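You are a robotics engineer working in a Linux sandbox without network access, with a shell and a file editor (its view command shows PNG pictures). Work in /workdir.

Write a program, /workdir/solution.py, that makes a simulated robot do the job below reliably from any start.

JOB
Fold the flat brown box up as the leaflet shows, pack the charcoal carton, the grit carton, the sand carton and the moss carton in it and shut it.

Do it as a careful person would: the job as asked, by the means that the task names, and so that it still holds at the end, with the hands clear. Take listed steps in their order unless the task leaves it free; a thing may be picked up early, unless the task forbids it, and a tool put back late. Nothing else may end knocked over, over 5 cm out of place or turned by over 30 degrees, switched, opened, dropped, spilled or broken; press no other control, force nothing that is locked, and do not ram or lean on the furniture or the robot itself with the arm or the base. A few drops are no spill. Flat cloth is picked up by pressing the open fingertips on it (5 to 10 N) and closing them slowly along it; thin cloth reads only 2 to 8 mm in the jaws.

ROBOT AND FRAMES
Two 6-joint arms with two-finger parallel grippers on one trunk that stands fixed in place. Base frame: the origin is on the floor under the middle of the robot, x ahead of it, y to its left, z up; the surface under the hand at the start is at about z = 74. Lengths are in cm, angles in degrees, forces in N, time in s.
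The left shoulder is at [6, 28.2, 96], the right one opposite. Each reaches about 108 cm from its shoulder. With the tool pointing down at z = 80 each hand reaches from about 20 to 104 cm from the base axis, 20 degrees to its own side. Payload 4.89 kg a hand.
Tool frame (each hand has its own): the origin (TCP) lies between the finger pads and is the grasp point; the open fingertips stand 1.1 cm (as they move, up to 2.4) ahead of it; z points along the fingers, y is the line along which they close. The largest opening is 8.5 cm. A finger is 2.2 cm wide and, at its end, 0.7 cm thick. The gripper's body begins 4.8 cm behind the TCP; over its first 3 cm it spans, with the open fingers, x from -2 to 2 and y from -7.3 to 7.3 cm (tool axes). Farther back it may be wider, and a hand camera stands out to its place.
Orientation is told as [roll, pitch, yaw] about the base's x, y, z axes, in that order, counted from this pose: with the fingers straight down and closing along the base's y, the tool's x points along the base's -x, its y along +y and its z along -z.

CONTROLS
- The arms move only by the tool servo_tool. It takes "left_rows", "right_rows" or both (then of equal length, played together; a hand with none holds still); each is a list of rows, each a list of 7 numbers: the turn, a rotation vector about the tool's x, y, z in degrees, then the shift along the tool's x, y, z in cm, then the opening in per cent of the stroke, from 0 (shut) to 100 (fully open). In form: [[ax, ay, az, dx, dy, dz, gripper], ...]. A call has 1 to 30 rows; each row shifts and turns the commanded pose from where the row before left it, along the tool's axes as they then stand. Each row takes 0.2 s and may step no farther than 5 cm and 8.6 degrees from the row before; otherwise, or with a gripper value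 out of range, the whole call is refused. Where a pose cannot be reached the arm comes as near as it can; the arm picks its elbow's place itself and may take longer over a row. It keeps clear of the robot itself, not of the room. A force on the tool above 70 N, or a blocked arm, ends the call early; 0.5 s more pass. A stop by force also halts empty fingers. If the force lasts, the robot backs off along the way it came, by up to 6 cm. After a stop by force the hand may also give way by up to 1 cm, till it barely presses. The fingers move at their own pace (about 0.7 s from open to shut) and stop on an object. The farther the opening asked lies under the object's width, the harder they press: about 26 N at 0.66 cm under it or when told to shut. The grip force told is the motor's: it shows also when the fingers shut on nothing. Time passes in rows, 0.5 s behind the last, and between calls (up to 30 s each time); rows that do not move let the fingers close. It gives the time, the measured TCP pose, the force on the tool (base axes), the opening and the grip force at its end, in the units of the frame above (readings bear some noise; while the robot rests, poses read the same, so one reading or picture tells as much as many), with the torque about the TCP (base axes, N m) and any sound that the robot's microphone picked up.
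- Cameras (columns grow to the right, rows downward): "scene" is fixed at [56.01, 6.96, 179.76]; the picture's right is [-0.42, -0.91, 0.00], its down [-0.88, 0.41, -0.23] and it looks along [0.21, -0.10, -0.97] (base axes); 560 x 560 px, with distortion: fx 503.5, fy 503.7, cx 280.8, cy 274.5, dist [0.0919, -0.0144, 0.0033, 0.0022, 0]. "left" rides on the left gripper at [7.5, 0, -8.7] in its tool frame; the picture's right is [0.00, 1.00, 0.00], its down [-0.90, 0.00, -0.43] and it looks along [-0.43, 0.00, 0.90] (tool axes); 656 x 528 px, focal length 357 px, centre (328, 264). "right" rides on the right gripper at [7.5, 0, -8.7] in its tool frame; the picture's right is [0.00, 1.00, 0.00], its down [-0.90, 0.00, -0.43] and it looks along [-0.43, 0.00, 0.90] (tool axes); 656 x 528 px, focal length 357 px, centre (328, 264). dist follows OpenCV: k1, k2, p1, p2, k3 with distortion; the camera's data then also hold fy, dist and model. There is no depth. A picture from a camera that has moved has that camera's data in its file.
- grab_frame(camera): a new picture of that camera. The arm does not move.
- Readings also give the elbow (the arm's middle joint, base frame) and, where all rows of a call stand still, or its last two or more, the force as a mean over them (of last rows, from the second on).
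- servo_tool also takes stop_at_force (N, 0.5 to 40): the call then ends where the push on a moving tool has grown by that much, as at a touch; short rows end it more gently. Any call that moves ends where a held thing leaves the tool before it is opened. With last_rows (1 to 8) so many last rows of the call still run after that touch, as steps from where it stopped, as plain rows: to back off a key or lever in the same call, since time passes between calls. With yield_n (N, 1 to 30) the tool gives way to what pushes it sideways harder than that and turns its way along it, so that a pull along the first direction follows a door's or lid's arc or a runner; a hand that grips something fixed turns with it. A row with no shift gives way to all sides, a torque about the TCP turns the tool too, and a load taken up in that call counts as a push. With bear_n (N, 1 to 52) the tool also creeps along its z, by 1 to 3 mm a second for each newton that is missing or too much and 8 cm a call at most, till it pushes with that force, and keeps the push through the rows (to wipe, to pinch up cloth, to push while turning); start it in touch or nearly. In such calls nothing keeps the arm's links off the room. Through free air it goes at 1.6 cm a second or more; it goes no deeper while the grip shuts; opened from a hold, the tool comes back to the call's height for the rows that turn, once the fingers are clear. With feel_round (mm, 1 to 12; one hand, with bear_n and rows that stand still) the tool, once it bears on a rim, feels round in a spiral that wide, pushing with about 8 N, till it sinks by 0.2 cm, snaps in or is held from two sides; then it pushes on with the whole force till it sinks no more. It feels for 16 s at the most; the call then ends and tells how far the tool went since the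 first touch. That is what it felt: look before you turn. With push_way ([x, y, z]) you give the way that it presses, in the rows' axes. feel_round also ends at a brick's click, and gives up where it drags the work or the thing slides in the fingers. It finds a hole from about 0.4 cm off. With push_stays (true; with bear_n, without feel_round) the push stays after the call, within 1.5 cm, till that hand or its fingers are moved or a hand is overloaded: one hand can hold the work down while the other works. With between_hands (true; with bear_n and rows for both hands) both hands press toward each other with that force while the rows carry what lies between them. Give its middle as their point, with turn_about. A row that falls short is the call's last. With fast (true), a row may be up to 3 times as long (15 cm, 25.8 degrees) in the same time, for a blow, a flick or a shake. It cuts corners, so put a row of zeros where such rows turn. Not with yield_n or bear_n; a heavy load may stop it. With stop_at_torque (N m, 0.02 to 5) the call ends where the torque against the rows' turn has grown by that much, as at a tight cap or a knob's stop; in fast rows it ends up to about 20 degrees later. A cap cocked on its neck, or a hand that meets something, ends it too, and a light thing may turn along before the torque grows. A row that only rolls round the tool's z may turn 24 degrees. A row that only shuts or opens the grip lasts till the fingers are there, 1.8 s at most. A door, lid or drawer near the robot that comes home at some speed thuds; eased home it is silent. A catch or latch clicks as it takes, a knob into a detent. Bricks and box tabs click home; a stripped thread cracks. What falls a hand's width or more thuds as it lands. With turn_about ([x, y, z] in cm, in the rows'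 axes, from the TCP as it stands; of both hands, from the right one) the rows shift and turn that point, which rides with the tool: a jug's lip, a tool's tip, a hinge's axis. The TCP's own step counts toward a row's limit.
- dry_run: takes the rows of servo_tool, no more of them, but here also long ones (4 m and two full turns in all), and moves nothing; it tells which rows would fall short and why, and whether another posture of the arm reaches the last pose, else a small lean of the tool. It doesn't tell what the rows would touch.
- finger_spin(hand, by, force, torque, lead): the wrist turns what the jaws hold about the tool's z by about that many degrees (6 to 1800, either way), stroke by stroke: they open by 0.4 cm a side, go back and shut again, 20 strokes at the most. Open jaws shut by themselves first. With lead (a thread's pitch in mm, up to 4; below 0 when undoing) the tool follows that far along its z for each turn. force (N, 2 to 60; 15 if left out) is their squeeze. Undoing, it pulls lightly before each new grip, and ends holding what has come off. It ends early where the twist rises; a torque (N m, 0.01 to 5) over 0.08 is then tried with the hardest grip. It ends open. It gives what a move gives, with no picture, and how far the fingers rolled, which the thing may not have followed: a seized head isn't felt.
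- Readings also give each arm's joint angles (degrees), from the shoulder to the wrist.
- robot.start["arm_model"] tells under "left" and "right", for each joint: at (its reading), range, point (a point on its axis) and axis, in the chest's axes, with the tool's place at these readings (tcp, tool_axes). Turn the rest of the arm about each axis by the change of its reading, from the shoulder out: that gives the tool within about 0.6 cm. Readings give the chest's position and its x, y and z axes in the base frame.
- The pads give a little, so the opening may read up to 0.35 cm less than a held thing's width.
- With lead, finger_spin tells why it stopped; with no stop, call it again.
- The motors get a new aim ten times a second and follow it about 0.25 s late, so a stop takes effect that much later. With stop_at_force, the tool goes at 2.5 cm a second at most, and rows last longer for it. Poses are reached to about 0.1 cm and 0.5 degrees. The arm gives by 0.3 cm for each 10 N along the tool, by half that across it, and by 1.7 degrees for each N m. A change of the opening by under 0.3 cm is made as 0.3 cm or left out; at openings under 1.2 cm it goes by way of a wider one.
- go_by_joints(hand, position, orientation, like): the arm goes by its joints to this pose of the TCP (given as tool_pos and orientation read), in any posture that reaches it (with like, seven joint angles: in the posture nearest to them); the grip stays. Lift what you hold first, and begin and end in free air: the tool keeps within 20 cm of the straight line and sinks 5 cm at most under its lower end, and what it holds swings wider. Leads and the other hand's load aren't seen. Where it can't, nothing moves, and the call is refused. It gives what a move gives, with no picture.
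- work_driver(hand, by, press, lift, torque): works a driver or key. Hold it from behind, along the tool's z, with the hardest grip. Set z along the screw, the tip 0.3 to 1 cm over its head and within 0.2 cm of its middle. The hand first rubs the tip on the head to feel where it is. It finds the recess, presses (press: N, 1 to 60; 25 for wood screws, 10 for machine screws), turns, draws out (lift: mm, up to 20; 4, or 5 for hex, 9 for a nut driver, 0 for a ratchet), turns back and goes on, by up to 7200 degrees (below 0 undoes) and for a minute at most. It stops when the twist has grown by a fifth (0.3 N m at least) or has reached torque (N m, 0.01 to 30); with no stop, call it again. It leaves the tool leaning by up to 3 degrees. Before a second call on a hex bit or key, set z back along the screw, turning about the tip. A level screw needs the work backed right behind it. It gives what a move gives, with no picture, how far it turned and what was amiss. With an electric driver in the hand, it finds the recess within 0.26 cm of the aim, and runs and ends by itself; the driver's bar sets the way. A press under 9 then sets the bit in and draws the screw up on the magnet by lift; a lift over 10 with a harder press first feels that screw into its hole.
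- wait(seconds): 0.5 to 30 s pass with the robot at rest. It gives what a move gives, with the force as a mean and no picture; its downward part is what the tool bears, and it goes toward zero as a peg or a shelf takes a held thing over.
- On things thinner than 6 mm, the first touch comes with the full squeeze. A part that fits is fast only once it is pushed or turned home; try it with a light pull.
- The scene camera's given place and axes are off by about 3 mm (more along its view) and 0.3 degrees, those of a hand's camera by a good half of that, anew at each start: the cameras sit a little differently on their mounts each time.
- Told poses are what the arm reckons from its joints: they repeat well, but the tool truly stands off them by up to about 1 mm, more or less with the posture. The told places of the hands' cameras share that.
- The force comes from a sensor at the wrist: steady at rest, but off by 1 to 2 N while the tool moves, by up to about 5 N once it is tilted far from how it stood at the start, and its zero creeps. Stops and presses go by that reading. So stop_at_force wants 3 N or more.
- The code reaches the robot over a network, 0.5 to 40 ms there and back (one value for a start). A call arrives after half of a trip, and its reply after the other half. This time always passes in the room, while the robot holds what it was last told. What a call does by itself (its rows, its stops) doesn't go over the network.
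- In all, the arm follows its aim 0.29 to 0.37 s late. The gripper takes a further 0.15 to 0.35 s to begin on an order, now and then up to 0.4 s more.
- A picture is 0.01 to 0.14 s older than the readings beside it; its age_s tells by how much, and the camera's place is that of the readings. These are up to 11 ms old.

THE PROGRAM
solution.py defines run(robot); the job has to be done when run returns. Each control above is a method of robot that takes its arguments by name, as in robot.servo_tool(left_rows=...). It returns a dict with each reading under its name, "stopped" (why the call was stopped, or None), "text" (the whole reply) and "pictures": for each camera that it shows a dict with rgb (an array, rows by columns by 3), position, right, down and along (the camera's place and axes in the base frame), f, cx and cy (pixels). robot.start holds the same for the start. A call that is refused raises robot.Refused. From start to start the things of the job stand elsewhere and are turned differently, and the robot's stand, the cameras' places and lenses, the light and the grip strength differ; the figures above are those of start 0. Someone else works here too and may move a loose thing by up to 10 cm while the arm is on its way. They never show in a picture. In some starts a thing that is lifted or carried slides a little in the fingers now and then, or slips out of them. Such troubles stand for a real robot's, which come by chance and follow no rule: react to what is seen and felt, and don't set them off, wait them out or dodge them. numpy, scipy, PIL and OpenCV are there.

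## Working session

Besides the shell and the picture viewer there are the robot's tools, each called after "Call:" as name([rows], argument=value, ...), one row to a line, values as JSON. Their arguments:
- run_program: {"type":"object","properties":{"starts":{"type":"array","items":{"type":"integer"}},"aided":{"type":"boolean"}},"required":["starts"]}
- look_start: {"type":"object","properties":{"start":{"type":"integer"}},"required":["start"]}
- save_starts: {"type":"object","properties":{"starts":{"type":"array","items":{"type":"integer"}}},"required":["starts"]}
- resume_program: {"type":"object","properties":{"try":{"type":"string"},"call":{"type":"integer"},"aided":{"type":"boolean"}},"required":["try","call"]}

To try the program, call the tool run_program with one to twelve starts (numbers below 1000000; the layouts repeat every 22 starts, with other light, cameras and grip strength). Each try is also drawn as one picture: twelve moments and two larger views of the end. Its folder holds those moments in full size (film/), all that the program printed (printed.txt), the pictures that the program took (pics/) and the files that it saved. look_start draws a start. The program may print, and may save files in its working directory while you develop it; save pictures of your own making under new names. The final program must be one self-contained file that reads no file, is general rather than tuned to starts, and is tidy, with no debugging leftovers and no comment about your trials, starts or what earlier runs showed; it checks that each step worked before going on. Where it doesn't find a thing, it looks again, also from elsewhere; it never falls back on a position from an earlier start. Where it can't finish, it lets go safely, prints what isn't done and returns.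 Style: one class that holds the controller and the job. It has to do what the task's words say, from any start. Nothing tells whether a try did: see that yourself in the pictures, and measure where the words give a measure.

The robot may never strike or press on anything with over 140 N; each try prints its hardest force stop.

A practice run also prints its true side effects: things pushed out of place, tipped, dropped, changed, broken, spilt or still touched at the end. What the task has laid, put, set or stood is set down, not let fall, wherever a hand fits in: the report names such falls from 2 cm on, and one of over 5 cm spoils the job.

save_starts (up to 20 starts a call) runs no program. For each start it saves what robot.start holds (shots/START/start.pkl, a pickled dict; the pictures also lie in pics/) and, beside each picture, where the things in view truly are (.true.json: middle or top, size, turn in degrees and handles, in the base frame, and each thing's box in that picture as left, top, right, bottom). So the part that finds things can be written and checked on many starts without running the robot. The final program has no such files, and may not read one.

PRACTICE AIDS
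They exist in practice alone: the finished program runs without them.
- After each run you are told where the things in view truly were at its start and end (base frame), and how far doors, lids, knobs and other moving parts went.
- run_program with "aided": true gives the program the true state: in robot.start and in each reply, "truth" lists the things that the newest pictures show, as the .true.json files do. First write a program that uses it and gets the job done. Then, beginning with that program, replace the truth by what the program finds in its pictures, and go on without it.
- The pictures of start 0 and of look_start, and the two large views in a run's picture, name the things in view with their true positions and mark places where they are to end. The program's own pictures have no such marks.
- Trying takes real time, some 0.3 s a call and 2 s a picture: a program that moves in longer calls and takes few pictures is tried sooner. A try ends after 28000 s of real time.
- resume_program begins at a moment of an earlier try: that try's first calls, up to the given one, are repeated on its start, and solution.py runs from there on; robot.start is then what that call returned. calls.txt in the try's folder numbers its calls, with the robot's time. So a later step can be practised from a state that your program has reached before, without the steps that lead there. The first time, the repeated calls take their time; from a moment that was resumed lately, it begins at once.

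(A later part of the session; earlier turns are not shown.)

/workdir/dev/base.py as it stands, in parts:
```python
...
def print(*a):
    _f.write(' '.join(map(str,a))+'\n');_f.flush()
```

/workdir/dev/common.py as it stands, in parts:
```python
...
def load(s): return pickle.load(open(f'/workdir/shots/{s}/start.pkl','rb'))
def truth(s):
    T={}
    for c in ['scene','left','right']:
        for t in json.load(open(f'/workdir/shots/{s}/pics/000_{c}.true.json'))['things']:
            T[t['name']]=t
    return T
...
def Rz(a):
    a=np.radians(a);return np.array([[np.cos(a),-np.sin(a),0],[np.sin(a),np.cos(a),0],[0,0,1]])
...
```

```bash
cd /workdir; ls; ls dev runs | head -80; cat dev/base.py; cat dev/lib.py
```

```text
dev
pics
runs
shots
solution.py
start0
dev:
a.png
b.png
base.py
common.py
e1.py
e2.py
e3.py
e4.py
kin.py
leaf.png
lib.py
m0.png
m1.png
m2.png
m3.png
mock.py
mont.py
r.png

runs:
003_start0
004_start17
005_start17
006_start17
007_start17
008_start17
009_start17
010_start17
011_start17
012_start17
013_start17
014_start17
014_start8
import numpy as np, cv2, time
from scipy.spatial.transform import Rotation as Rot
np.set_printoptions(precision=2,suppress=True,linewidth=200)
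R0=np.diag([-1.,1,-1])
def rot(axis,deg):
    a={'x':(1,0,0),'y':(0,1,0),'z':(0,0,1)}[axis] if isinstance(axis,str) else axis
    a=np.asarray(a,float);return Rot.from_rotvec(a/np.linalg.norm(a)*np.radians(deg)).as_matrix()
def unit(v):
    v=np.asarray(v,float);return v/np.linalg.norm(v)
def frame(z,y):
    z=unit(z);y=np.asarray(y,float);y=unit(y-z*(y@z));return np.stack([np.cross(y,z),y,z],1)
V=lambda *a:np.array(a,float)
class Ctl:
    def __init__(s,robot):
        s.r=robot;s.last=robot.start;s.cmd={};s.grip={};s.T={}
        for h in('left','right'):
            s.cmd[h]=s.meas(h);s.grip[h]=float(np.clip(s.last[h+'_width']/8.5*100,0,100))
            if s.grip[h]<6: s.grip[h]=0
        s.note(robot.start)
    def note(s,r):
        for t in r.get('truth',[]) if isinstance(r.get('truth',[]),list) else r['truth']['things']: s.T[t['name']]=t
    def meas(s,h):
        return np.array(s.last[h+'_tool_pos'],float),Rot.from_euler('xyz',s.last[h+'_orientation'],degrees=True).as_matrix()@R0
    def force(s,h): return np.array(s.last[h+'_force'])
    def path(s,h,way,step,turn):
        p,R=s.cmd[h];g=s.grip[h];out=[]
        for w in way:
            q=p if w[0] is None else np.asarray(w[0],float);Q=R if len(w)<2 or w[1] is None else w[1];g2=g if len(w)<3 or w[2] is None else w[2]
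            rv=Rot.from_matrix(R.T@Q).as_rotvec()
            n=max(1,int(np.ceil(max(np.linalg.norm(q-p)/step,np.degrees(np.linalg.norm(rv))/turn))))
            for i in range(1,n+1): out.append((p+(q-p)*i/n,R@Rot.from_rotvec(rv*i/n).as_matrix(),g2))
            p,R,g=q,Q,g2
        return out
    def move(s,left=None,right=None,step=4.,turn=8.,**kw):
        P={h:s.path(h,w,step,turn) for h,w in(('left',left),('right',right)) if w}
        n=max(map(len,P.values()))
        for h in P: P[h]+=[P[h][-1]]*(n-len(P[h]))
        for i in range(0,n,30):
            a={}
            for h in P:
                p,R=s.cmd[h];rows=[]
                for q,Q,g in P[h][i:i+30]:
                    rows.append([*map(float,Rot.from_matrix(R.T@Q).as_rotvec(degrees=True)),*map(float,R.T@(q-p)),float(g)]);p,R=q,Q
                a[h+'_rows']=rows;s.cmd[h]=(p,R);s.grip[h]=g
            s.last=s.r.servo_tool(**a,**kw);s.note(s.last)
            x=[l for l in s.last['text'].split('\n') if not any(k in l[:45] for k in ('_tool_pos','_orientation','_force:','_torque:','_width','joint angles','_elbow','joints allow','chest ','time_s','stopped in','truth','stops so far','mean force','still pressing'))]
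            if x and x!=['']: print('  note:',*x)
            for h in P:
                if np.linalg.norm(s.meas(h)[0]-s.cmd[h][0])>1.5 and not s.last['stopped']: print('  OFF',h,s.meas(h)[0]-s.cmd[h][0],s.force(h));s.cmd[h]=s.meas(h)
            if s.last['stopped']:
                print('  stopped:',s.last['stopped']) if 'as much as was asked' not in s.last['stopped'] else None
                for h in P: s.cmd[h]=s.meas(h)
                return False
        return True
    def show(s,tag='',hands=('left','right')):
        o=f"{tag} t={s.last['time_s']}"
        for h in hands:
            p,R=s.meas(h);o+=f" | {h[0]} p{p} e{p-s.cmd[h][0]} r{np.degrees(Rot.from_matrix(R.T@s.cmd[h][1]).magnitude()):.1f} F{s.force(h)} w{s.last[h+'_width']}"
        print(o)
    def look(s,c):
        r=s.r.grab_frame(camera=c);s.note(r);return r
    def hinges(s,tag=''):
        b=s.T['flat brown box']
        print(tag,'box',b['centre'],b['yaw'],b['tilt'],' '.join(''.join(w[0] for w in n[15:].split()).upper()+'=%.0f'%t['now'] for n,t in sorted(s.T.items()) if 'now' in t and 'box' in n and abs(t['now'])>1))
_f=open('log.txt','w')
def print(*a):
    _f.write(' '.join(map(str,a))+'\n');_f.flush()
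UP=V(0,0,1)
def tipz(g): return np.interp(g,[0,20,40,55,70,85,100],[2.38,2.38,2.3,2.13,1.88,1.52,1.06])
def sind(a): return np.sin(np.radians(a))
def cosd(a): return np.cos(np.radians(a))
def ori(yaw,lean=0,to=(0,1)):
    """tool turned by yaw, its body leaning towards `to`"""
    return rot((-to[1],to[0],0),lean)@rot('z',yaw)@R0
class Job(Ctl):
    def sync(s,cam=None,tag=''):
        if cam: s.look(cam)
        s.hinges(tag)
        if 'mock' in vars(s.r) and hasattr(s,'B'): return
        b=s.T['flat brown box'];s.C=V(*b['centre'][:2],74);s.B=rot('z',b['yaw']-180)
    def at(s,p,R,g=0,n=None,finger=0,fat=False):
        """pose that puts the fingertips' middle (or one finger's) at box point p; with n, touching the plane through p"""
        p=V(*p);half=V(1.1,.33 if finger else 1.25 if fat else .66,0)
        if n is not None: p=p+unit(n)*(np.abs(R.T@unit(n))@half)
        return (s.C+s.B@(p-R@V(0,finger*(g*.0425+.33),tipz(g))),s.B@R,g)
    def go(s,h,way,**k): return s.move(**{h:way},**k)
    def tip(s,h):
        p,R=s.meas(h);return s.B.T@(p+R[:,2]*tipz(s.grip[h])-s.C)
    def bf(s,h): return s.B.T@s.force(h)
    def say(s,h,tag):
        x=[l for l in s.last['text'].split('\n') if 'sound' in l or 'click' in l or 'heard' in l]
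        print(f"{tag} t={s.last['time_s']} {h[0]} tip{s.tip(h)} F{s.bf(h)} w{s.last[h+'_width']} g{s.last[h+'_grip_force']}",*x)
    def over(s,h,w,z=12):
        p=s.cmd[h][0].copy();p[2]=max(p[2],76.4+z);q=w[0].copy();q[2]=max(q[2],76.4+z)
        return [(p,),(q,w[1],w[2]),w]
    def hold(s,h,uv,R,f=35):
        s.go(h,s.over(h,s.at((*uv,.6),R,0,UP)))
        s.go(h,[(None,)]*5,bear_n=f,push_stays=True,push_way=list((s.B@R).T@-UP));s.cmd[h]=s.meas(h);s.say(h,'hold')
    def park(s,h):
        p=s.cmd[h][0];s.cmd[h]=(p-1.8*UP,s.cmd[h][1]);s.go(h,[(p-1*UP,),(p,),(p+3*UP,)]);s.cmd[h]=s.meas(h)
        s.go(h,s.over(h,s.at((-4,22 if h=='left' else -30,22),ori(-60 if h=='left' else 60,15,(0,1 if h=='left' else -1)),0)))
    def lift(s,h,hinge,out,L,R,F=18,top=45):
        out=V(*out,0);H=V(*hinge,0)
        q=lambda r,z:s.at(H+out*r+UP*z,R,0,out)
        for attempt in range(3):
            s.go(h,(s.over(h,q(L+.9,1),8) if attempt==0 else [])+[q(L+.9,.3),q(L+.9,-.1),q(L+.9,-.1)]);f0=s.bf(h)@out;d=F*.04;z=-.15
            for k in range(4):
                s.go(h,[q(L-d,z)]*2,step=.3);f=s.bf(h)@out-f0;s.say(h,f' edge d={d:.2f} z={z:.2f}');e=s.tip(h)[2]
                if f>F-2 and e<.06 or 'mock' in vars(s.r): break
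                d+=max(0,F-f)*.045;z-=max(0,e)
            s.go(h,[q((L-d)*cosd(a),z+(L-d)*sind(a)) for a in np.linspace(0,top,int(L*top/25))[1:]]);s.say(h,' lifted');f=s.bf(h)@out-f0
            s.go(h,[q(L+1.5,L*sind(top)),q(L+1.5,.5)],step=2)
            if f>2 or 'mock' in vars(s.r): return
        raise Exception('lift')
    def fold(s,h,hinge,out,L,R,top=138,dwell=2,r=4,a0=15):
        out=V(*out,0);H=V(*hinge,.15)
        way=[s.at(H+out*(L*cosd(a)+.15)+UP*max(.3,L*sind(a)-(L-r)),R,0,out) for a in np.arange(a0,90,30/L)]
        def face(a):
            n=out*sind(a)-UP*cosd(a);return s.at(H+r*(out*cosd(a)+UP*sind(a))+.15*n,R,0,out)
        way+=[face(a) for a in np.linspace(90,top,10)]
        s.go(h,way+[(None,)]*dwell,step=1);s.say(h,' folded')
        return [face(a) for a in np.linspace(top,90,4)]+[s.at(H+out*5+UP*r,R,0,out)]
    def ear(s,h,su,sv,yaw,lean=0,top=152):
        H=V(su*8.75,sv*8.35,1.1);way=[]
        for a in np.linspace(-55,top,18):
            d=V(-su*sind(a),sv*cosd(a),0);n=V(su*cosd(a),sv*sind(a),0)
            way.append(s.at(H+np.interp(a,[30,90],[4.8,4])*d+.15*n+UP*np.interp(a,[40,90],[0,1.4]),ori(yaw,lean,(0,sv)),0,n,fat=True))
        s.go(h,s.over(h,way[0],8))
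        s.go(h,way+[(None,)]*5,step=1.1);s.say(h,' ear')
        s.go(h,way[:10:-2]+[(way[11][0]+6*UP,)],step=2)
    def drag(s,xy,yaw=0):
        RL,RR=ori(-90,25,(0,1)),ori(45)
        P=lambda z:(s.at((0,11,z),RL,0,UP),s.at((0,-20,z),RR,0,UP))
        a,b=P(1);s.move(left=s.over('left',a),right=s.over('right',b))
        C0,y0=s.C.copy(),np.degrees(np.arctan2(s.B[1,0],s.B[0,0]));W=[P(.5),P(.1),P(-.3),P(-.6)]
        for t in np.linspace(0,1,20):
            s.C=C0+(V(*xy,74)-C0)*t;s.B=rot('z',y0+(yaw-y0)*t);W.append(P(-.6))
        W+=[P(-.6),P(.5),P(3)]
        for k in range(0,len(W),14):
            s.move(left=[w[0] for w in W[k:k+14]],right=[w[1] for w in W[k:k+14]]);s.show();s.look('left');s.hinges()
    def tgt(s): pass
```

```bash
cd /workdir; cat dev/e3.py; echo ------; cat dev/e4.py; echo ------; cat dev/kin.py; echo -----; cat dev/mock.py; echo ----; cat dev/common.py; cat dev/mont.py
```

```text
def run(robot):
    c=Job(robot);c.sync()
    c.drag((70,-14));c.sync(None,'dragged')
    HL=ori(-90,38,(0,1));HR=ori(90,35,(0,-1))
    c.hold('left',(0,2),HL)
    for su in (-1,1):
        c.lift('right',(su*8.65,-1),(su,0),5.3,ori(90),top=48)
        back=c.fold('right',(su*8.65,-1),(su,0),5.3,ori(90),top=183,dwell=30);c.sync('left','held')
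        c.go('right',back,step=2);c.sync('left','free')
    for su in (1,-1):
        c.ear('right',su,-1,0);c.sync('left','free')
    c.park('left')
    c.hold('right',(0,-3.5),HR)
    for su in (1,-1):
        c.ear('left',su,1,0,20);c.sync('right','free')
    c.lift('left',(0,8.65),(0,1),11.05,ori(0),F=14,top=40);c.sync('right')
    c.fold('left',(0,8.65),(0,1),11.05,ori(0),top=90,r=9.5,a0=8);c.sync('right')
------
def run(robot):
    c=Job(robot);c.look('scene');c.sync('right')
    HL=ori(-90,35,(0,1));HR=ori(90,35,(0,-1))
    c.go('left',[c.at((0,21,7),ori(-90)),c.at((0,21,4),ori(0))],step=2)
    c.hold('right',(0,-3.7),HR);c.sync('right')
    c.fold('left',(0,8.65),(0,1),11.05,ori(0),top=90,r=9.5,a0=30);c.sync('right')
    def q(phi,r,lean,g=None):
        R=ori(0,lean,(0,1));p=V(0,8.3,5.45)+r*V(0,-sind(phi),cosd(phi))+.15*V(0,cosd(phi),sind(phi))
        if phi>90: p[1]-=.35*(phi-90)/90
        w=max(0,(8.85-p[1])/cosd(lean)) if g is None else g
        return c.at(p-.33*R[:,1],R,w/.085,finger=-1)
    c.go('left',[c.at((0,9.5+.25*k,9.6),ori(0),5.3*k) for k in range(1,11)])
    for ph in ((0,15,30,45),(60,75,90)):
        c.go('left',[q(a,3.9,15,4.6) for a in ph]+[(None,)],step=.6);c.say('left','ph%d'%ph[-1]);c.sync('right')
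    c.look('scene')
    for a in (105,120,135,150,165,180):
        c.go('left',[q(x,np.interp(x,[120,160],[3.9,3.3]),np.interp(x,[100,150],[15,0])) for x in (a-10,a-10,a-5,a-5,a,a,a)],step=.6);c.say('left','ph%d'%a);c.sync('right')
    c.go('left',[(None,None,0)]*3);c.say('left','pinch');c.sync('right')
    c.go('left',[(None,None,30)]*3);c.say('left','open');c.sync('right')
    c.go('left',[(c.cmd['left'][0]+10*UP,)]);c.sync('right');c.look('scene')
------
import numpy as np,pickle
from scipy.spatial.transform import Rotation as Rot
R0=np.diag([-1.,1,-1])
M=pickle.load(open('/workdir/shots/0/start.pkl','rb'))['arm_model']
IDX=[0,1,3,4,5,6]
def rod(a,t):
    K=np.array([[0,-a[2],a[1]],[a[2],0,-a[0]],[-a[1],a[0],0]]);return np.eye(3)+np.sin(t)*K+(1-np.cos(t))*K@K
def fk(h,q):
    m=M[h];R=np.eye(3);t=np.array([0,0,96.]);P=[];A=[]
    for k,i in enumerate(IDX):
        a=np.array(m['axis'][i]);a=a/np.linalg.norm(a);p=np.array(m['point'][i])
        P.append(R@p+t);A.append(R@a)
        r=rod(a,np.radians(q[k]-m['at'][i]));t=t+R@(p-r@p);R=R@r
    return R@np.array(m['tcp'])+t,R@np.array(m['tool_axes']).T,np.array(P),np.array(A)
def ik(h,p,R,q):
    q=np.array(q,float);rg=np.array(M[h]['range'])[IDX]
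    for it in range(40):
        p0,R0_,P,A=fk(h,q)
        e=np.r_[p-p0,30*Rot.from_matrix(R@R0_.T).as_rotvec()]
        if np.linalg.norm(e)<.01: break
        J=np.vstack([np.cross(A,p0-P).T,30*A.T])
        d=np.degrees(np.linalg.solve(J.T@J+.5*np.eye(6),J.T@e))
        q=np.clip(q+d*min(1,15/np.abs(d).max()),rg[:,0],rg[:,1])
    return q,np.linalg.norm(e)
def spheres(h,q,g=0):
    p,R,P,A=fk(h,q);S=[]
    def cap(a,b,r):
        for t in np.linspace(0,1,max(2,int(np.linalg.norm(b-a)/2))): S.append([*(a+(b-a)*t),r])
    n=P[4]-P[3];n/=np.linalg.norm(n);m=P[5]-P[4];m-=R[:,2]*(m@R[:,2]);w=P[4]+m;m/=np.linalg.norm(m)
    cap(P[2],P[3],4.2);cap(P[3]-n*3,P[4],4.2);cap(P[4]-m*3,w,4.2);cap(w-R[:,2]*3,p-R[:,2]*11,4.1)
    T=lambda *a:p+R@np.array(a)
    cap(T(3,0,-12),T(8,0,-9.7),1);S.append([*T(8,0,-9.7),2]);cap(T(-4,0,-9),T(-4,0,-11),2)
    o=g/100*4.25
    for s in(1,-1):
        cap(T(0,s*(o+.5),1.4-g*.013),T(0,s*(o+.6),-2),1.1);cap(T(0,s*(o+1.8),-2.8),T(0,s*(5+o*.25),-6.5-o*.4),1.6);cap(T(0,s*2,-6),T(0,s*2,-9),2.2)
    return np.array(S)
def gap(a,b):
    return (np.linalg.norm(a[:,None,:3]-b[None,:,:3],axis=2)-a[:,None,3]-b[None,:,3]).min()
-----
import sys,os,importlib.util
from kin import *
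from common import load,truth
class Mock:
    class Refused(Exception): pass
    def __init__(s,n):
        s.start=load(n);s.T=truth(n);s.start['truth']=list(s.T.values());s.n=0;s.t=0;s.st={};s.mock=True
        for h in('left','right'):
            s.st[h]=dict(p=np.array(s.start[h+'_tool_pos']),R=Rot.from_euler('xyz',s.start[h+'_orientation'],degrees=True).as_matrix()@R0,g=100,q=np.array(s.start[h+'_joint angles'])[IDX])
    def reply(s):
        r=dict(s.start,pictures={},time_s=round(s.t,1),text='')
        for h,d in s.st.items():
            r[h+'_tool_pos']=list(d['p']);r[h+'_orientation']=list(Rot.from_matrix(d['R']@R0).as_euler('xyz',degrees=True));r[h+'_width']=d['g']*.085
            q=list(d['q']);q.insert(2,0);r[h+'_joint angles']=q
        return r
    def servo_tool(s,left_rows=None,right_rows=None,**kw):
        s.n+=1;rows={h:r for h,r in(('left',left_rows),('right',right_rows)) if r};n=len(next(iter(rows.values())));assert 1<=n<=30 and all(len(r)==n for r in rows.values())
        worst=99;err=0;el=180;low=999;w5=1
        for i in range(n):
            for h in rows:
                r=np.array(rows[h][i]);d=s.st[h];assert np.linalg.norm(r[:3])<=8.6 and np.linalg.norm(r[3:6])<=5 and 0<=r[6]<=100,r
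                d['p']=d['p']+d['R']@r[3:6];d['R']=d['R']@Rot.from_rotvec(r[:3],degrees=True).as_matrix();d['g']=r[6]
                d['q'],e=ik(h,d['p'],d['R'],d['q']);err=max(err,e);el=min(el,d['q'][2]);w5=min(w5,abs(np.sin(np.radians(d['q'][4]))))
            S={h:spheres(h,d['q'],d['g']) for h,d in s.st.items()}
            worst=min(worst,gap(S['left'],S['right']))
            a=S['left'];a=a[(a[:,1]+a[:,3]>23)&(a[:,0]+a[:,3]>78)]
            if len(a): low=min(low,(a[:,2]-a[:,3]).min())
        s.t+=.2*n+.5
        if worst<2 or err>.1 or el<18 or low<91 or w5<.3:
            import traceback
            st=[f'{f.name}:{f.lineno}' for f in traceback.extract_stack()[1:-2]]
            print(f'call {s.n} {list(rows)} gap {worst:.1f} err {err:.1f} elbow {el:.0f} low {low:.0f} w5 {w5:.2f}',' '.join(st),[d['q'].round().tolist() for d in s.st.values()] if err>.1 else '')
        return s.reply()
    def wait(s,seconds): s.t+=seconds;return s.reply()
    def grab_frame(s,camera): return dict(truth=s.start['truth'],pictures={camera:s.start['pictures'][camera]},stopped=None,text='')
if __name__=='__main__':
    os.makedirs('/tmp/mock',exist_ok=True);os.chdir('/tmp/mock')
    sp=importlib.util.spec_from_file_location('sol','/workdir/solution.py');m=importlib.util.module_from_spec(sp);sp.loader.exec_module(m)
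    r=Mock(int(sys.argv[1]));m.run(r);print('calls',r.n,'t',r.t)
----
import json,pickle,numpy as np,cv2
def load(s): return pickle.load(open(f'/workdir/shots/{s}/start.pkl','rb'))
def truth(s):
    T={}
    for c in ['scene','left','right']:
        for t in json.load(open(f'/workdir/shots/{s}/pics/000_{c}.true.json'))['things']:
            T[t['name']]=t
    return T
def project(p,P):
    P=np.asarray(P,float)-np.asarray(p['position'])
    x=P@np.asarray(p['right']);y=P@np.asarray(p['down']);z=P@np.asarray(p['along'])
    x=x/z;y=y/z
    if p.get('dist') is not None:
        k1,k2,p1,p2,k3=p['dist'];r=x*x+y*y;k=1+k1*r+k2*r*r+k3*r**3
        x,y=x*k+2*p1*x*y+p2*(r+2*x*x),y*k+p1*(r+2*y*y)+2*p2*x*y
    return np.stack([p['cx']+p['f']*x,p['cy']+p.get('fy',p['f'])*y],-1)
def Rz(a):
    a=np.radians(a);return np.array([[np.cos(a),-np.sin(a),0],[np.sin(a),np.cos(a),0],[0,0,1]])
def rect(p,c,yaw,ur,vr,z,res=0.04):
    # picture: columns = -v , rows = -u (as seen by the robot from above)
    v=np.arange(vr[1],vr[0],-res);u=np.arange(ur[1],ur[0],-res)
    V,U=np.meshgrid(v,u)
    P=np.stack([U,V,0*U],-1)@Rz(yaw).T+[c[0],c[1],z]
    q=project(p,P).astype(np.float32)
    return cv2.remap(p['rgb'],q[...,0],q[...,1],cv2.INTER_CUBIC)
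def loadpic(path):
    p=json.load(open(path.replace('.png','.json')));p['rgb']=cv2.imread(path)[:,:,::-1].copy()
    for k in ['position','right','down','along']: p[k]=np.array(p[k])
    return p
import sys,cv2,numpy as np
# mont.py out cols scale files...
out,cols,sc=sys.argv[1],int(sys.argv[2]),float(sys.argv[3])
ims=[]
for f in sys.argv[4:]:
    im=cv2.resize(cv2.imread(f),None,fx=sc,fy=sc,interpolation=cv2.INTER_AREA if sc<1 else cv2.INTER_CUBIC)
    cv2.putText(im,f.split('/')[-1][:-4],(4,16),0,.5,(0,0,255),1);ims.append(im)
H=max(i.shape[0] for i in ims);W=max(i.shape[1] for i in ims)
ims=[cv2.copyMakeBorder(i,0,H-i.shape[0],0,W-i.shape[1],0) for i in ims]
while len(ims)%cols: ims.append(ims[0]*0)
cv2.imwrite(out,np.vstack([np.hstack(ims[i:i+cols]) for i in range(0,len(ims),cols)]))
```

View /workdir/dev/leaf.png

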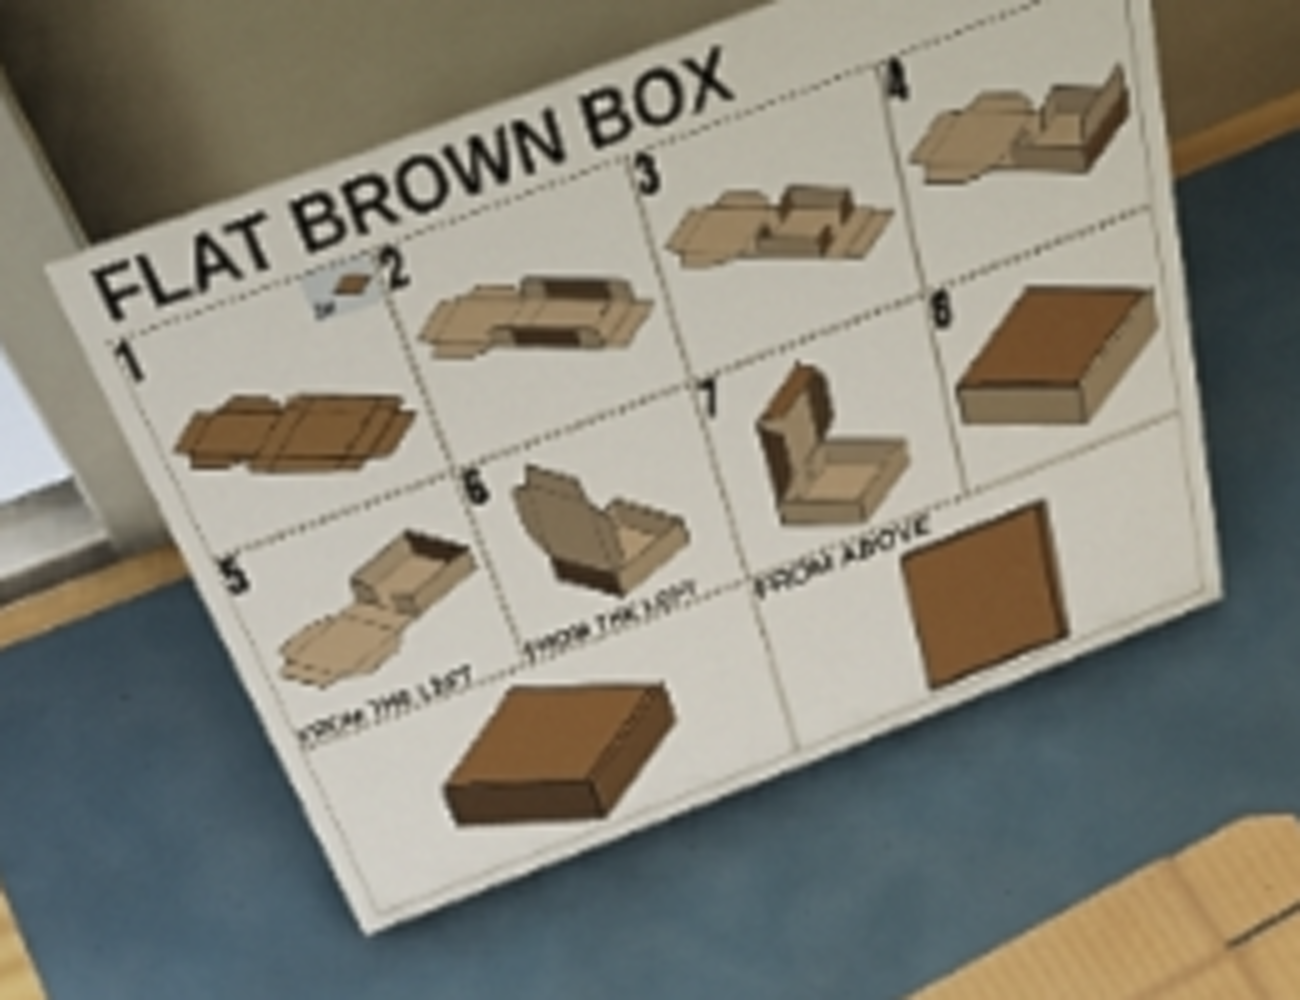

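View /workdir/start0/pics/000_scene.png

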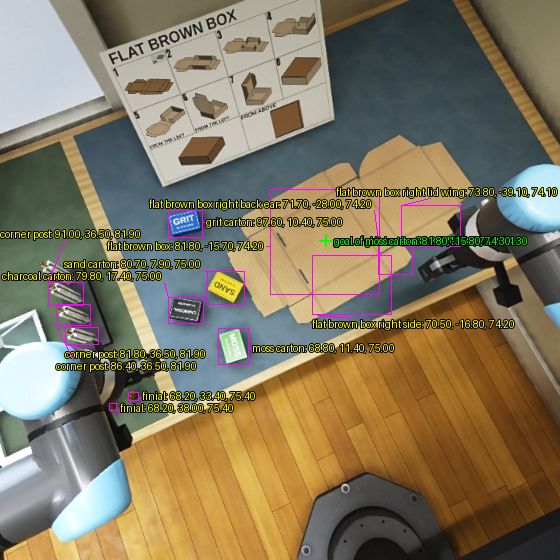

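```bash
cd /workdir; ls runs/014_start17 runs/014_start17/pics runs/014_start17/film; cat runs/014_start17/log.txt; tail -25 runs/014_start17/calls.txt | cut -c1-200; python3 -c "
import json
d=json.load(open('shots/17/pics/000_scene.true.json'))
for t in d['things']: print(t)
" | cut -c1-400; nproc
```

```text
runs/014_start17:
calls.txt
film
film.png
log.txt
pics
printed.txt
solution.py

runs/014_start17/film:
00_0s.png
01_13s.png
02_26s.png
03_40s.png
04_52s.png
05_66s.png
06_78s.png
07_95s.png
08_111s.png
09_128s.png
10_143s.png
11_155s.png

runs/014_start17/pics:
000_left.json
000_left.png
000_right.json
000_right.png
000_scene.json
000_scene.png
004_left.json
004_left.png
006_left.json
006_left.png
022_left.json
022_left.png
024_left.json
024_left.png
036_left.json
036_left.png
038_left.json
038_left.png
044_left.json
044_left.png
049_left.json
049_left.png
060_right.json
060_right.png
065_right.json
065_right.png
079_right.json
079_right.png
083_right.json
083_right.png
 box [80.2, -7.4, 74.2] 174.0 0 
 t=7.6 | l p[76.32  1.7  76.88] e[0.29 0.24 0.86] r0.6 F[ 5.6  4.4 12.7] w0.0 | r p[ 74.46 -30.4   76.65] e[0.19 0.1  0.87] r0.7 F[ 3.6  2.5 14.4] w0.0
 box [76.6, -9.9, 74.2] 177.0 0 
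 t=10.9 | l p[69.97 -1.99 79.65] e[-0.03  0.    0.03] r0.2 F[ 0.1 -0.4  0.1] w0.0 | r p[ 69.95 -34.03  79.45] e[-0.05 -0.03  0.07] r0.3 F[-0.1 -0.6 -0.4] w0.0
 box [72.2, -13.0, 74.2] 179.0 0 
dragged box [72.2, -13.0, 74.2] 179.0 0 
hold t=14.9 l tip[0.08 2.02 0.9 ] F[-9.65  2.73 34.8 ] w0.0 g11.0
 edge d=0.72 z=-0.15 t=21.4 r tip[-14.33  -1.06  -0.09] F[-11.58  -1.     3.5 ] w0.0 g16.0
 edge d=1.01 z=-0.15 t=22.4 r tip[-14.18  -1.09  -0.08] F[-14.87  -1.66   5.4 ] w0.0 g15.3
 edge d=1.15 z=-0.15 t=23.5 r tip[-14.13  -1.07  -0.1 ] F[-16.54  -3.69   6.3 ] w0.0 g14.9
 lifted t=26.0 r tip[-12.78  -1.1    3.13] F[-19.62  -4.54   9.1 ] w0.0 g15.5
 folded t=40.1 r tip[-5.16 -1.    1.3 ] F[-4.65 -3.08 27.1 ] w0.0 g15.0
held box [72.6, -13.0, 74.1] 180.0 0 RBE=-79 RFE=-79 RS=161
free box [72.6, -13.0, 74.1] 180.0 0 RBE=-44 RFE=-44 RS=95
 edge d=0.72 z=-0.15 t=48.3 r tip[14.34 -1.04  0.01] F[13.  -0.8  0.1] w0.0 g15.5
 edge d=0.98 z=-0.16 t=49.4 r tip[14.14 -1.13  0.03] F[17.3 -1.5  0.7] w0.0 g15.0
 lifted t=51.9 r tip[12.71 -1.15  3.58] F[13.5 -2.5  6. ] w0.0 g15.7
 folded t=65.9 r tip[ 5.34 -0.95  1.37] F[-2.9 -1.7 24.9] w0.0 g15.2
held box [72.4, -13.0, 74.1] 179.0 0 LBE=-78 LFE=-78 LS=161 RBE=-44 RFE=-44 RS=95
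free box [72.4, -13.0, 74.1] 179.0 0 LBE=-43 LFE=-44 LS=94 RBE=-44 RFE=-44 RS=95
 ear t=78.4 r tip[ 5.31 -5.66  2.52] F[-0.59 -0.61  0.1 ] w0.0 g15.8
free box [72.4, -13.0, 74.1] 179.0 0 LBE=78 LFE=-43 LS=86 RBE=-44 RFE=-44 RS=95
 ear t=88.9 r tip[-5.4  -5.7   2.59] F[ 1.03 -1.68  0.1 ] w0.0 g15.4
free box [72.4, -13.0, 74.1] 179.0 0 LBE=78 LFE=-43 LS=86 RBE=79 RFE=-44 RS=86
hold t=100.5 r tip[-0.01 -3.59  0.84] F[-8.49 -0.75 34.6 ] w0.0 g11.2
 ear t=110.6 l tip[5.49 5.53 2.62] F[-0.4  -0.11  0.5 ] w0.0 g15.7
free box [72.4, -13.0, 74.1] 179.0 0 LBE=78 LFE=81 LS=85 RBE=79 RFE=-44 RS=86
 ear t=121.0 l tip[-5.29  5.52  2.6 ] F[1.2  0.12 0.4 ] w0.0 g15.5
free box [72.4, -13.0, 74.1] 179.0 0 LBE=78 LFE=81 LS=85 RBE=79 RFE=78 RS=87
 edge d=0.56 z=-0.15 t=127.5 l tip[ 0.12 20.26 -0.03] F[-0.6  11.49  2.  ] w0.0 g15.7
 edge d=0.66 z=-0.15 t=128.6 l tip[ 0.14 20.22 -0.03] F[-0.64 13.49  2.3 ] w0.0 g16.0
 lifted t=132.5 l tip[ 0.07 17.18  6.68] F[ 0.29  0.61 -0.3 ] w0.0 g16.0
 edge d=0.56 z=-0.15 t=137.7 l tip[ 0.11 20.21 -0.04] F[-0.4  11.19  1.6 ] w0.0 g15.5
 edge d=0.70 z=-0.15 t=138.8 l tip[ 0.13 20.17 -0.04] F[-1.35 14.28  2.2 ] w0.0 g16.4
 lifted t=142.7 l tip[ 0.16 17.32  6.65] F[2.34 3.34 0.3 ] w0.0 g15.9
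 box [72.5, -13.1, 74.1] 179.0 0 FW=5 LBE=78 LFE=81 LS=85 RBE=79 RFE=78 RS=87 WT=4
 folded t=155.0 l tip[0.07 9.39 9.83] F[0.57 1.61 1.2 ] w0.0 g16.5
 box [72.6, -13.1, 74.1] 179.0 0 FW=77 IW=9 LBE=78 LFE=88 LS=84 RBE=79 RFE=88 RS=84 WT=23
38 94.9 s servo_tool
39 98.8 s servo_tool
40 100.5 s servo_tool
41 103.5 s servo_tool
42 110.6 s servo_tool
43 112.7 s servo_tool
44 112.7 s grab_frame
45 115.0 s servo_tool
46 121.0 s servo_tool
47 123.1 s servo_tool
48 123.1 s grab_frame
49 125.6 s servo_tool
50 127.5 s servo_tool
51 128.6 s servo_tool
52 132.5 s servo_tool
53 134.6 s servo_tool
54 135.8 s servo_tool
55 137.7 s servo_tool
56 138.8 s servo_tool
57 142.7 s servo_tool
58 144.8 s servo_tool
59 144.8 s grab_frame
60 151.5 s servo_tool
61 155.0 s servo_tool
62 155.0 s grab_frame
{'name': 'flat brown box', 'centre': [80.2, -7.4, 74.2], 'size': [17.3, 17.3, 0.3], 'yaw': 174.0, 'tilt': 0, 'foot_top_z': [74.0, 74.3], 'box': [257, 219, 345, 288]}
{'name': 'charcoal carton', 'centre': [66.6, 17.3, 75.0], 'size': [6.2, 4.4, 2.1], 'yaw': 89.0, 'tilt': 0, 'foot_top_z': [74.0, 76.1], 'box': [371, 361, 399, 396]}
{'name': 'flat brown box inside', 'top': [80.2, -7.6, 74.3], 'size': [14.6, 13.6], 'yaw': 174.0}
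{'name': 'grit carton', 'centre': [83.5, 19.6, 75.0], 'size': [6.2, 4.4, 2.1], 'yaw': -45.0, 'tilt': 0, 'foot_top_z': [74.0, 76.1], 'box': [243, 341, 291, 390]}
{'name': 'sand carton', 'centre': [81.2, 35.5, 75.0], 'size': [6.2, 4.4, 2.1], 'yaw': -126.0, 'tilt': 0, 'foot_top_z': [74.0, 76.1], 'box': [226, 435, 287, 499]}
{'name': 'moss carton', 'centre': [99.5, 21.7, 75.0], 'size': [6.2, 4.4, 2.1], 'yaw': -151.0, 'tilt': 0, 'foot_top_z': [74.0, 76.1], 'box': [133, 339, 182, 379]}
{'name': 'corner post', 'centre': [81.8, 46.5, 81.9], 'size': [1.6, 1.6, 14.8], 'yaw': -90.0, 'tilt': 0, 'foot_top_z': [74.5, 89.3], 'box': [212, 487, 237, 560]}
{'name': 'finial', 'centre': [68.2, 43.4, 75.4], 'size': [1.5, 1.5, 2.9], 'yaw': -90.0, 'tilt': 0, 'foot_top_z': [74.0, 76.9], 'box': [347, 543, 362, 563]}
{'name': 'flat brown box right back ear', 'centre': [67.8, -17.5, 74.2], 'handles': [[68.0, -19.8, 74.2]], 'moves': 'turns', 'axis': [-1.0, 0.1, 0.0], 'pivot': [68.0, -14.6, 74.2], 'now': -0.0, 'shut_open': [90.0, 0.0]}
{'name': 'finial', 'centre': [72.8, 43.4, 75.4], 'size': [1.5, 1.5, 2.9], 'yaw': -90.0, 'tilt': 0, 'foot_top_z': [74.0, 76.9], 'box': [307, 534, 320, 555]}
{'name': 'corner post', 'centre': [86.4, 46.5, 81.9], 'size': [1.6, 1.6, 14.8], 'yaw': -90.0, 'tilt': 0, 'foot_top_z': [74.5, 89.3], 'box': [166, 478, 198, 552]}
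{'name': 'finial', 'centre': [68.2, 48.0, 75.4], 'size': [1.5, 1.5, 2.9], 'yaw': -90.0, 'tilt': 0, 'foot_top_z': [74.0, 76.9]}
{'name': 'finial', 'centre': [72.8, 48.0, 75.4], 'size': [1.5, 1.5, 2.9], 'yaw': -90.0, 'tilt': 0, 'foot_top_z': [74.0, 76.9]}
{'name': 'flat brown box right side', 'centre': [68.9, -6.3, 74.2], 'moves': 'turns', 'axis': [0.1, 1.0, 0.0], 'pivot': [71.6, -6.6, 74.2], 'now': -0.0, 'shut_open': [90.0, 0.0]}
{'name': 'flat brown box right lid wing', 'centre': [67.8, -28.8, 74.1], 'handles': [[66.0, -29.8, 74.1]], 'moves': 'turns', 'axis': [0.1, 1.0, 0.0], 'pivot': [69.8, -28.6, 74.1], 'now': -0.0, 'shut_open': [90.0, 0.0]}
{'name': 'corner post', 'centre': [91.0, 46.5, 81.9], 'size': [1.6, 1.6, 14.8], 'yaw': -90.0, 'tilt': 0, 'foot_top_z': [74.5, 89.3], 'box': [122, 470, 159, 543]}
2
```

```bash
cd /workdir/dev; python3 -c "
from common import *
T={}
for s in [0,17,3,5]:
    t=truth(s);b=t['flat brown box'];B=Rz(b['yaw']-180);C=np.array(b['centre'])
    for n,x in t.items():
        if 'now' in x and 'box' in n and n not in T:
            T[n]=1
            f=lambda p:(B.T@(np.array(p)-C)).round(1)
            print(n,'c',f(x['centre']),'piv',f(x['pivot']),'h',[f(h) for h in x.get('handles',[])],x['shut_open'])
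"; cat ../runs/014_start17/printed.txt | tail -30 | cut -c1-600
```

```text
flat brown box right back ear c [-11.3 -11.2   0. ] piv [-11.4  -8.3   0. ] h [array([-11. , -13.4,   0. ])] [90.0, 0.0]
flat brown box right side c [-11.4   0.1   0. ] piv [-8.6  0.   0. ] h [] [90.0, 0.0]
flat brown box right lid wing c [-10.4 -22.4  -0.1] piv [ -8.4 -22.   -0.1] h [array([-12. , -23.7,  -0.1])] [90.0, 0.0]
flat brown box back wall c [ -0.1 -11.3   0. ] piv [-0.1 -8.6  0. ] h [] [90.0, 0.0]
flat brown box right front ear c [-11.2  11.4   0. ] piv [-11.4   8.4   0. ] h [array([-10.8,  13.6,  -0.1])] [90.0, 0.0]
flat brown box lid c [  0.2 -22.1   0. ] piv [  0.1 -14.    0. ] h [] [90.0, 0.0]
flat brown box lid flap c [  0.3 -32.5   0. ] piv [  0.2 -30.3   0. ] h [array([  0.2, -34.1,   0. ])] [90.0, 0.0]
flat brown box left lid wing c [ 10.4 -22.4   0. ] piv [  8.3 -22.1   0. ] h [array([ 12.1, -23.7,   0. ])] [90.0, 0.0]
flat brown box left back ear c [ 11.3 -11.2   0. ] piv [11.4 -8.3  0. ] h [array([ 10.4, -13.5,   0. ])] [90.0, 0.0]
```

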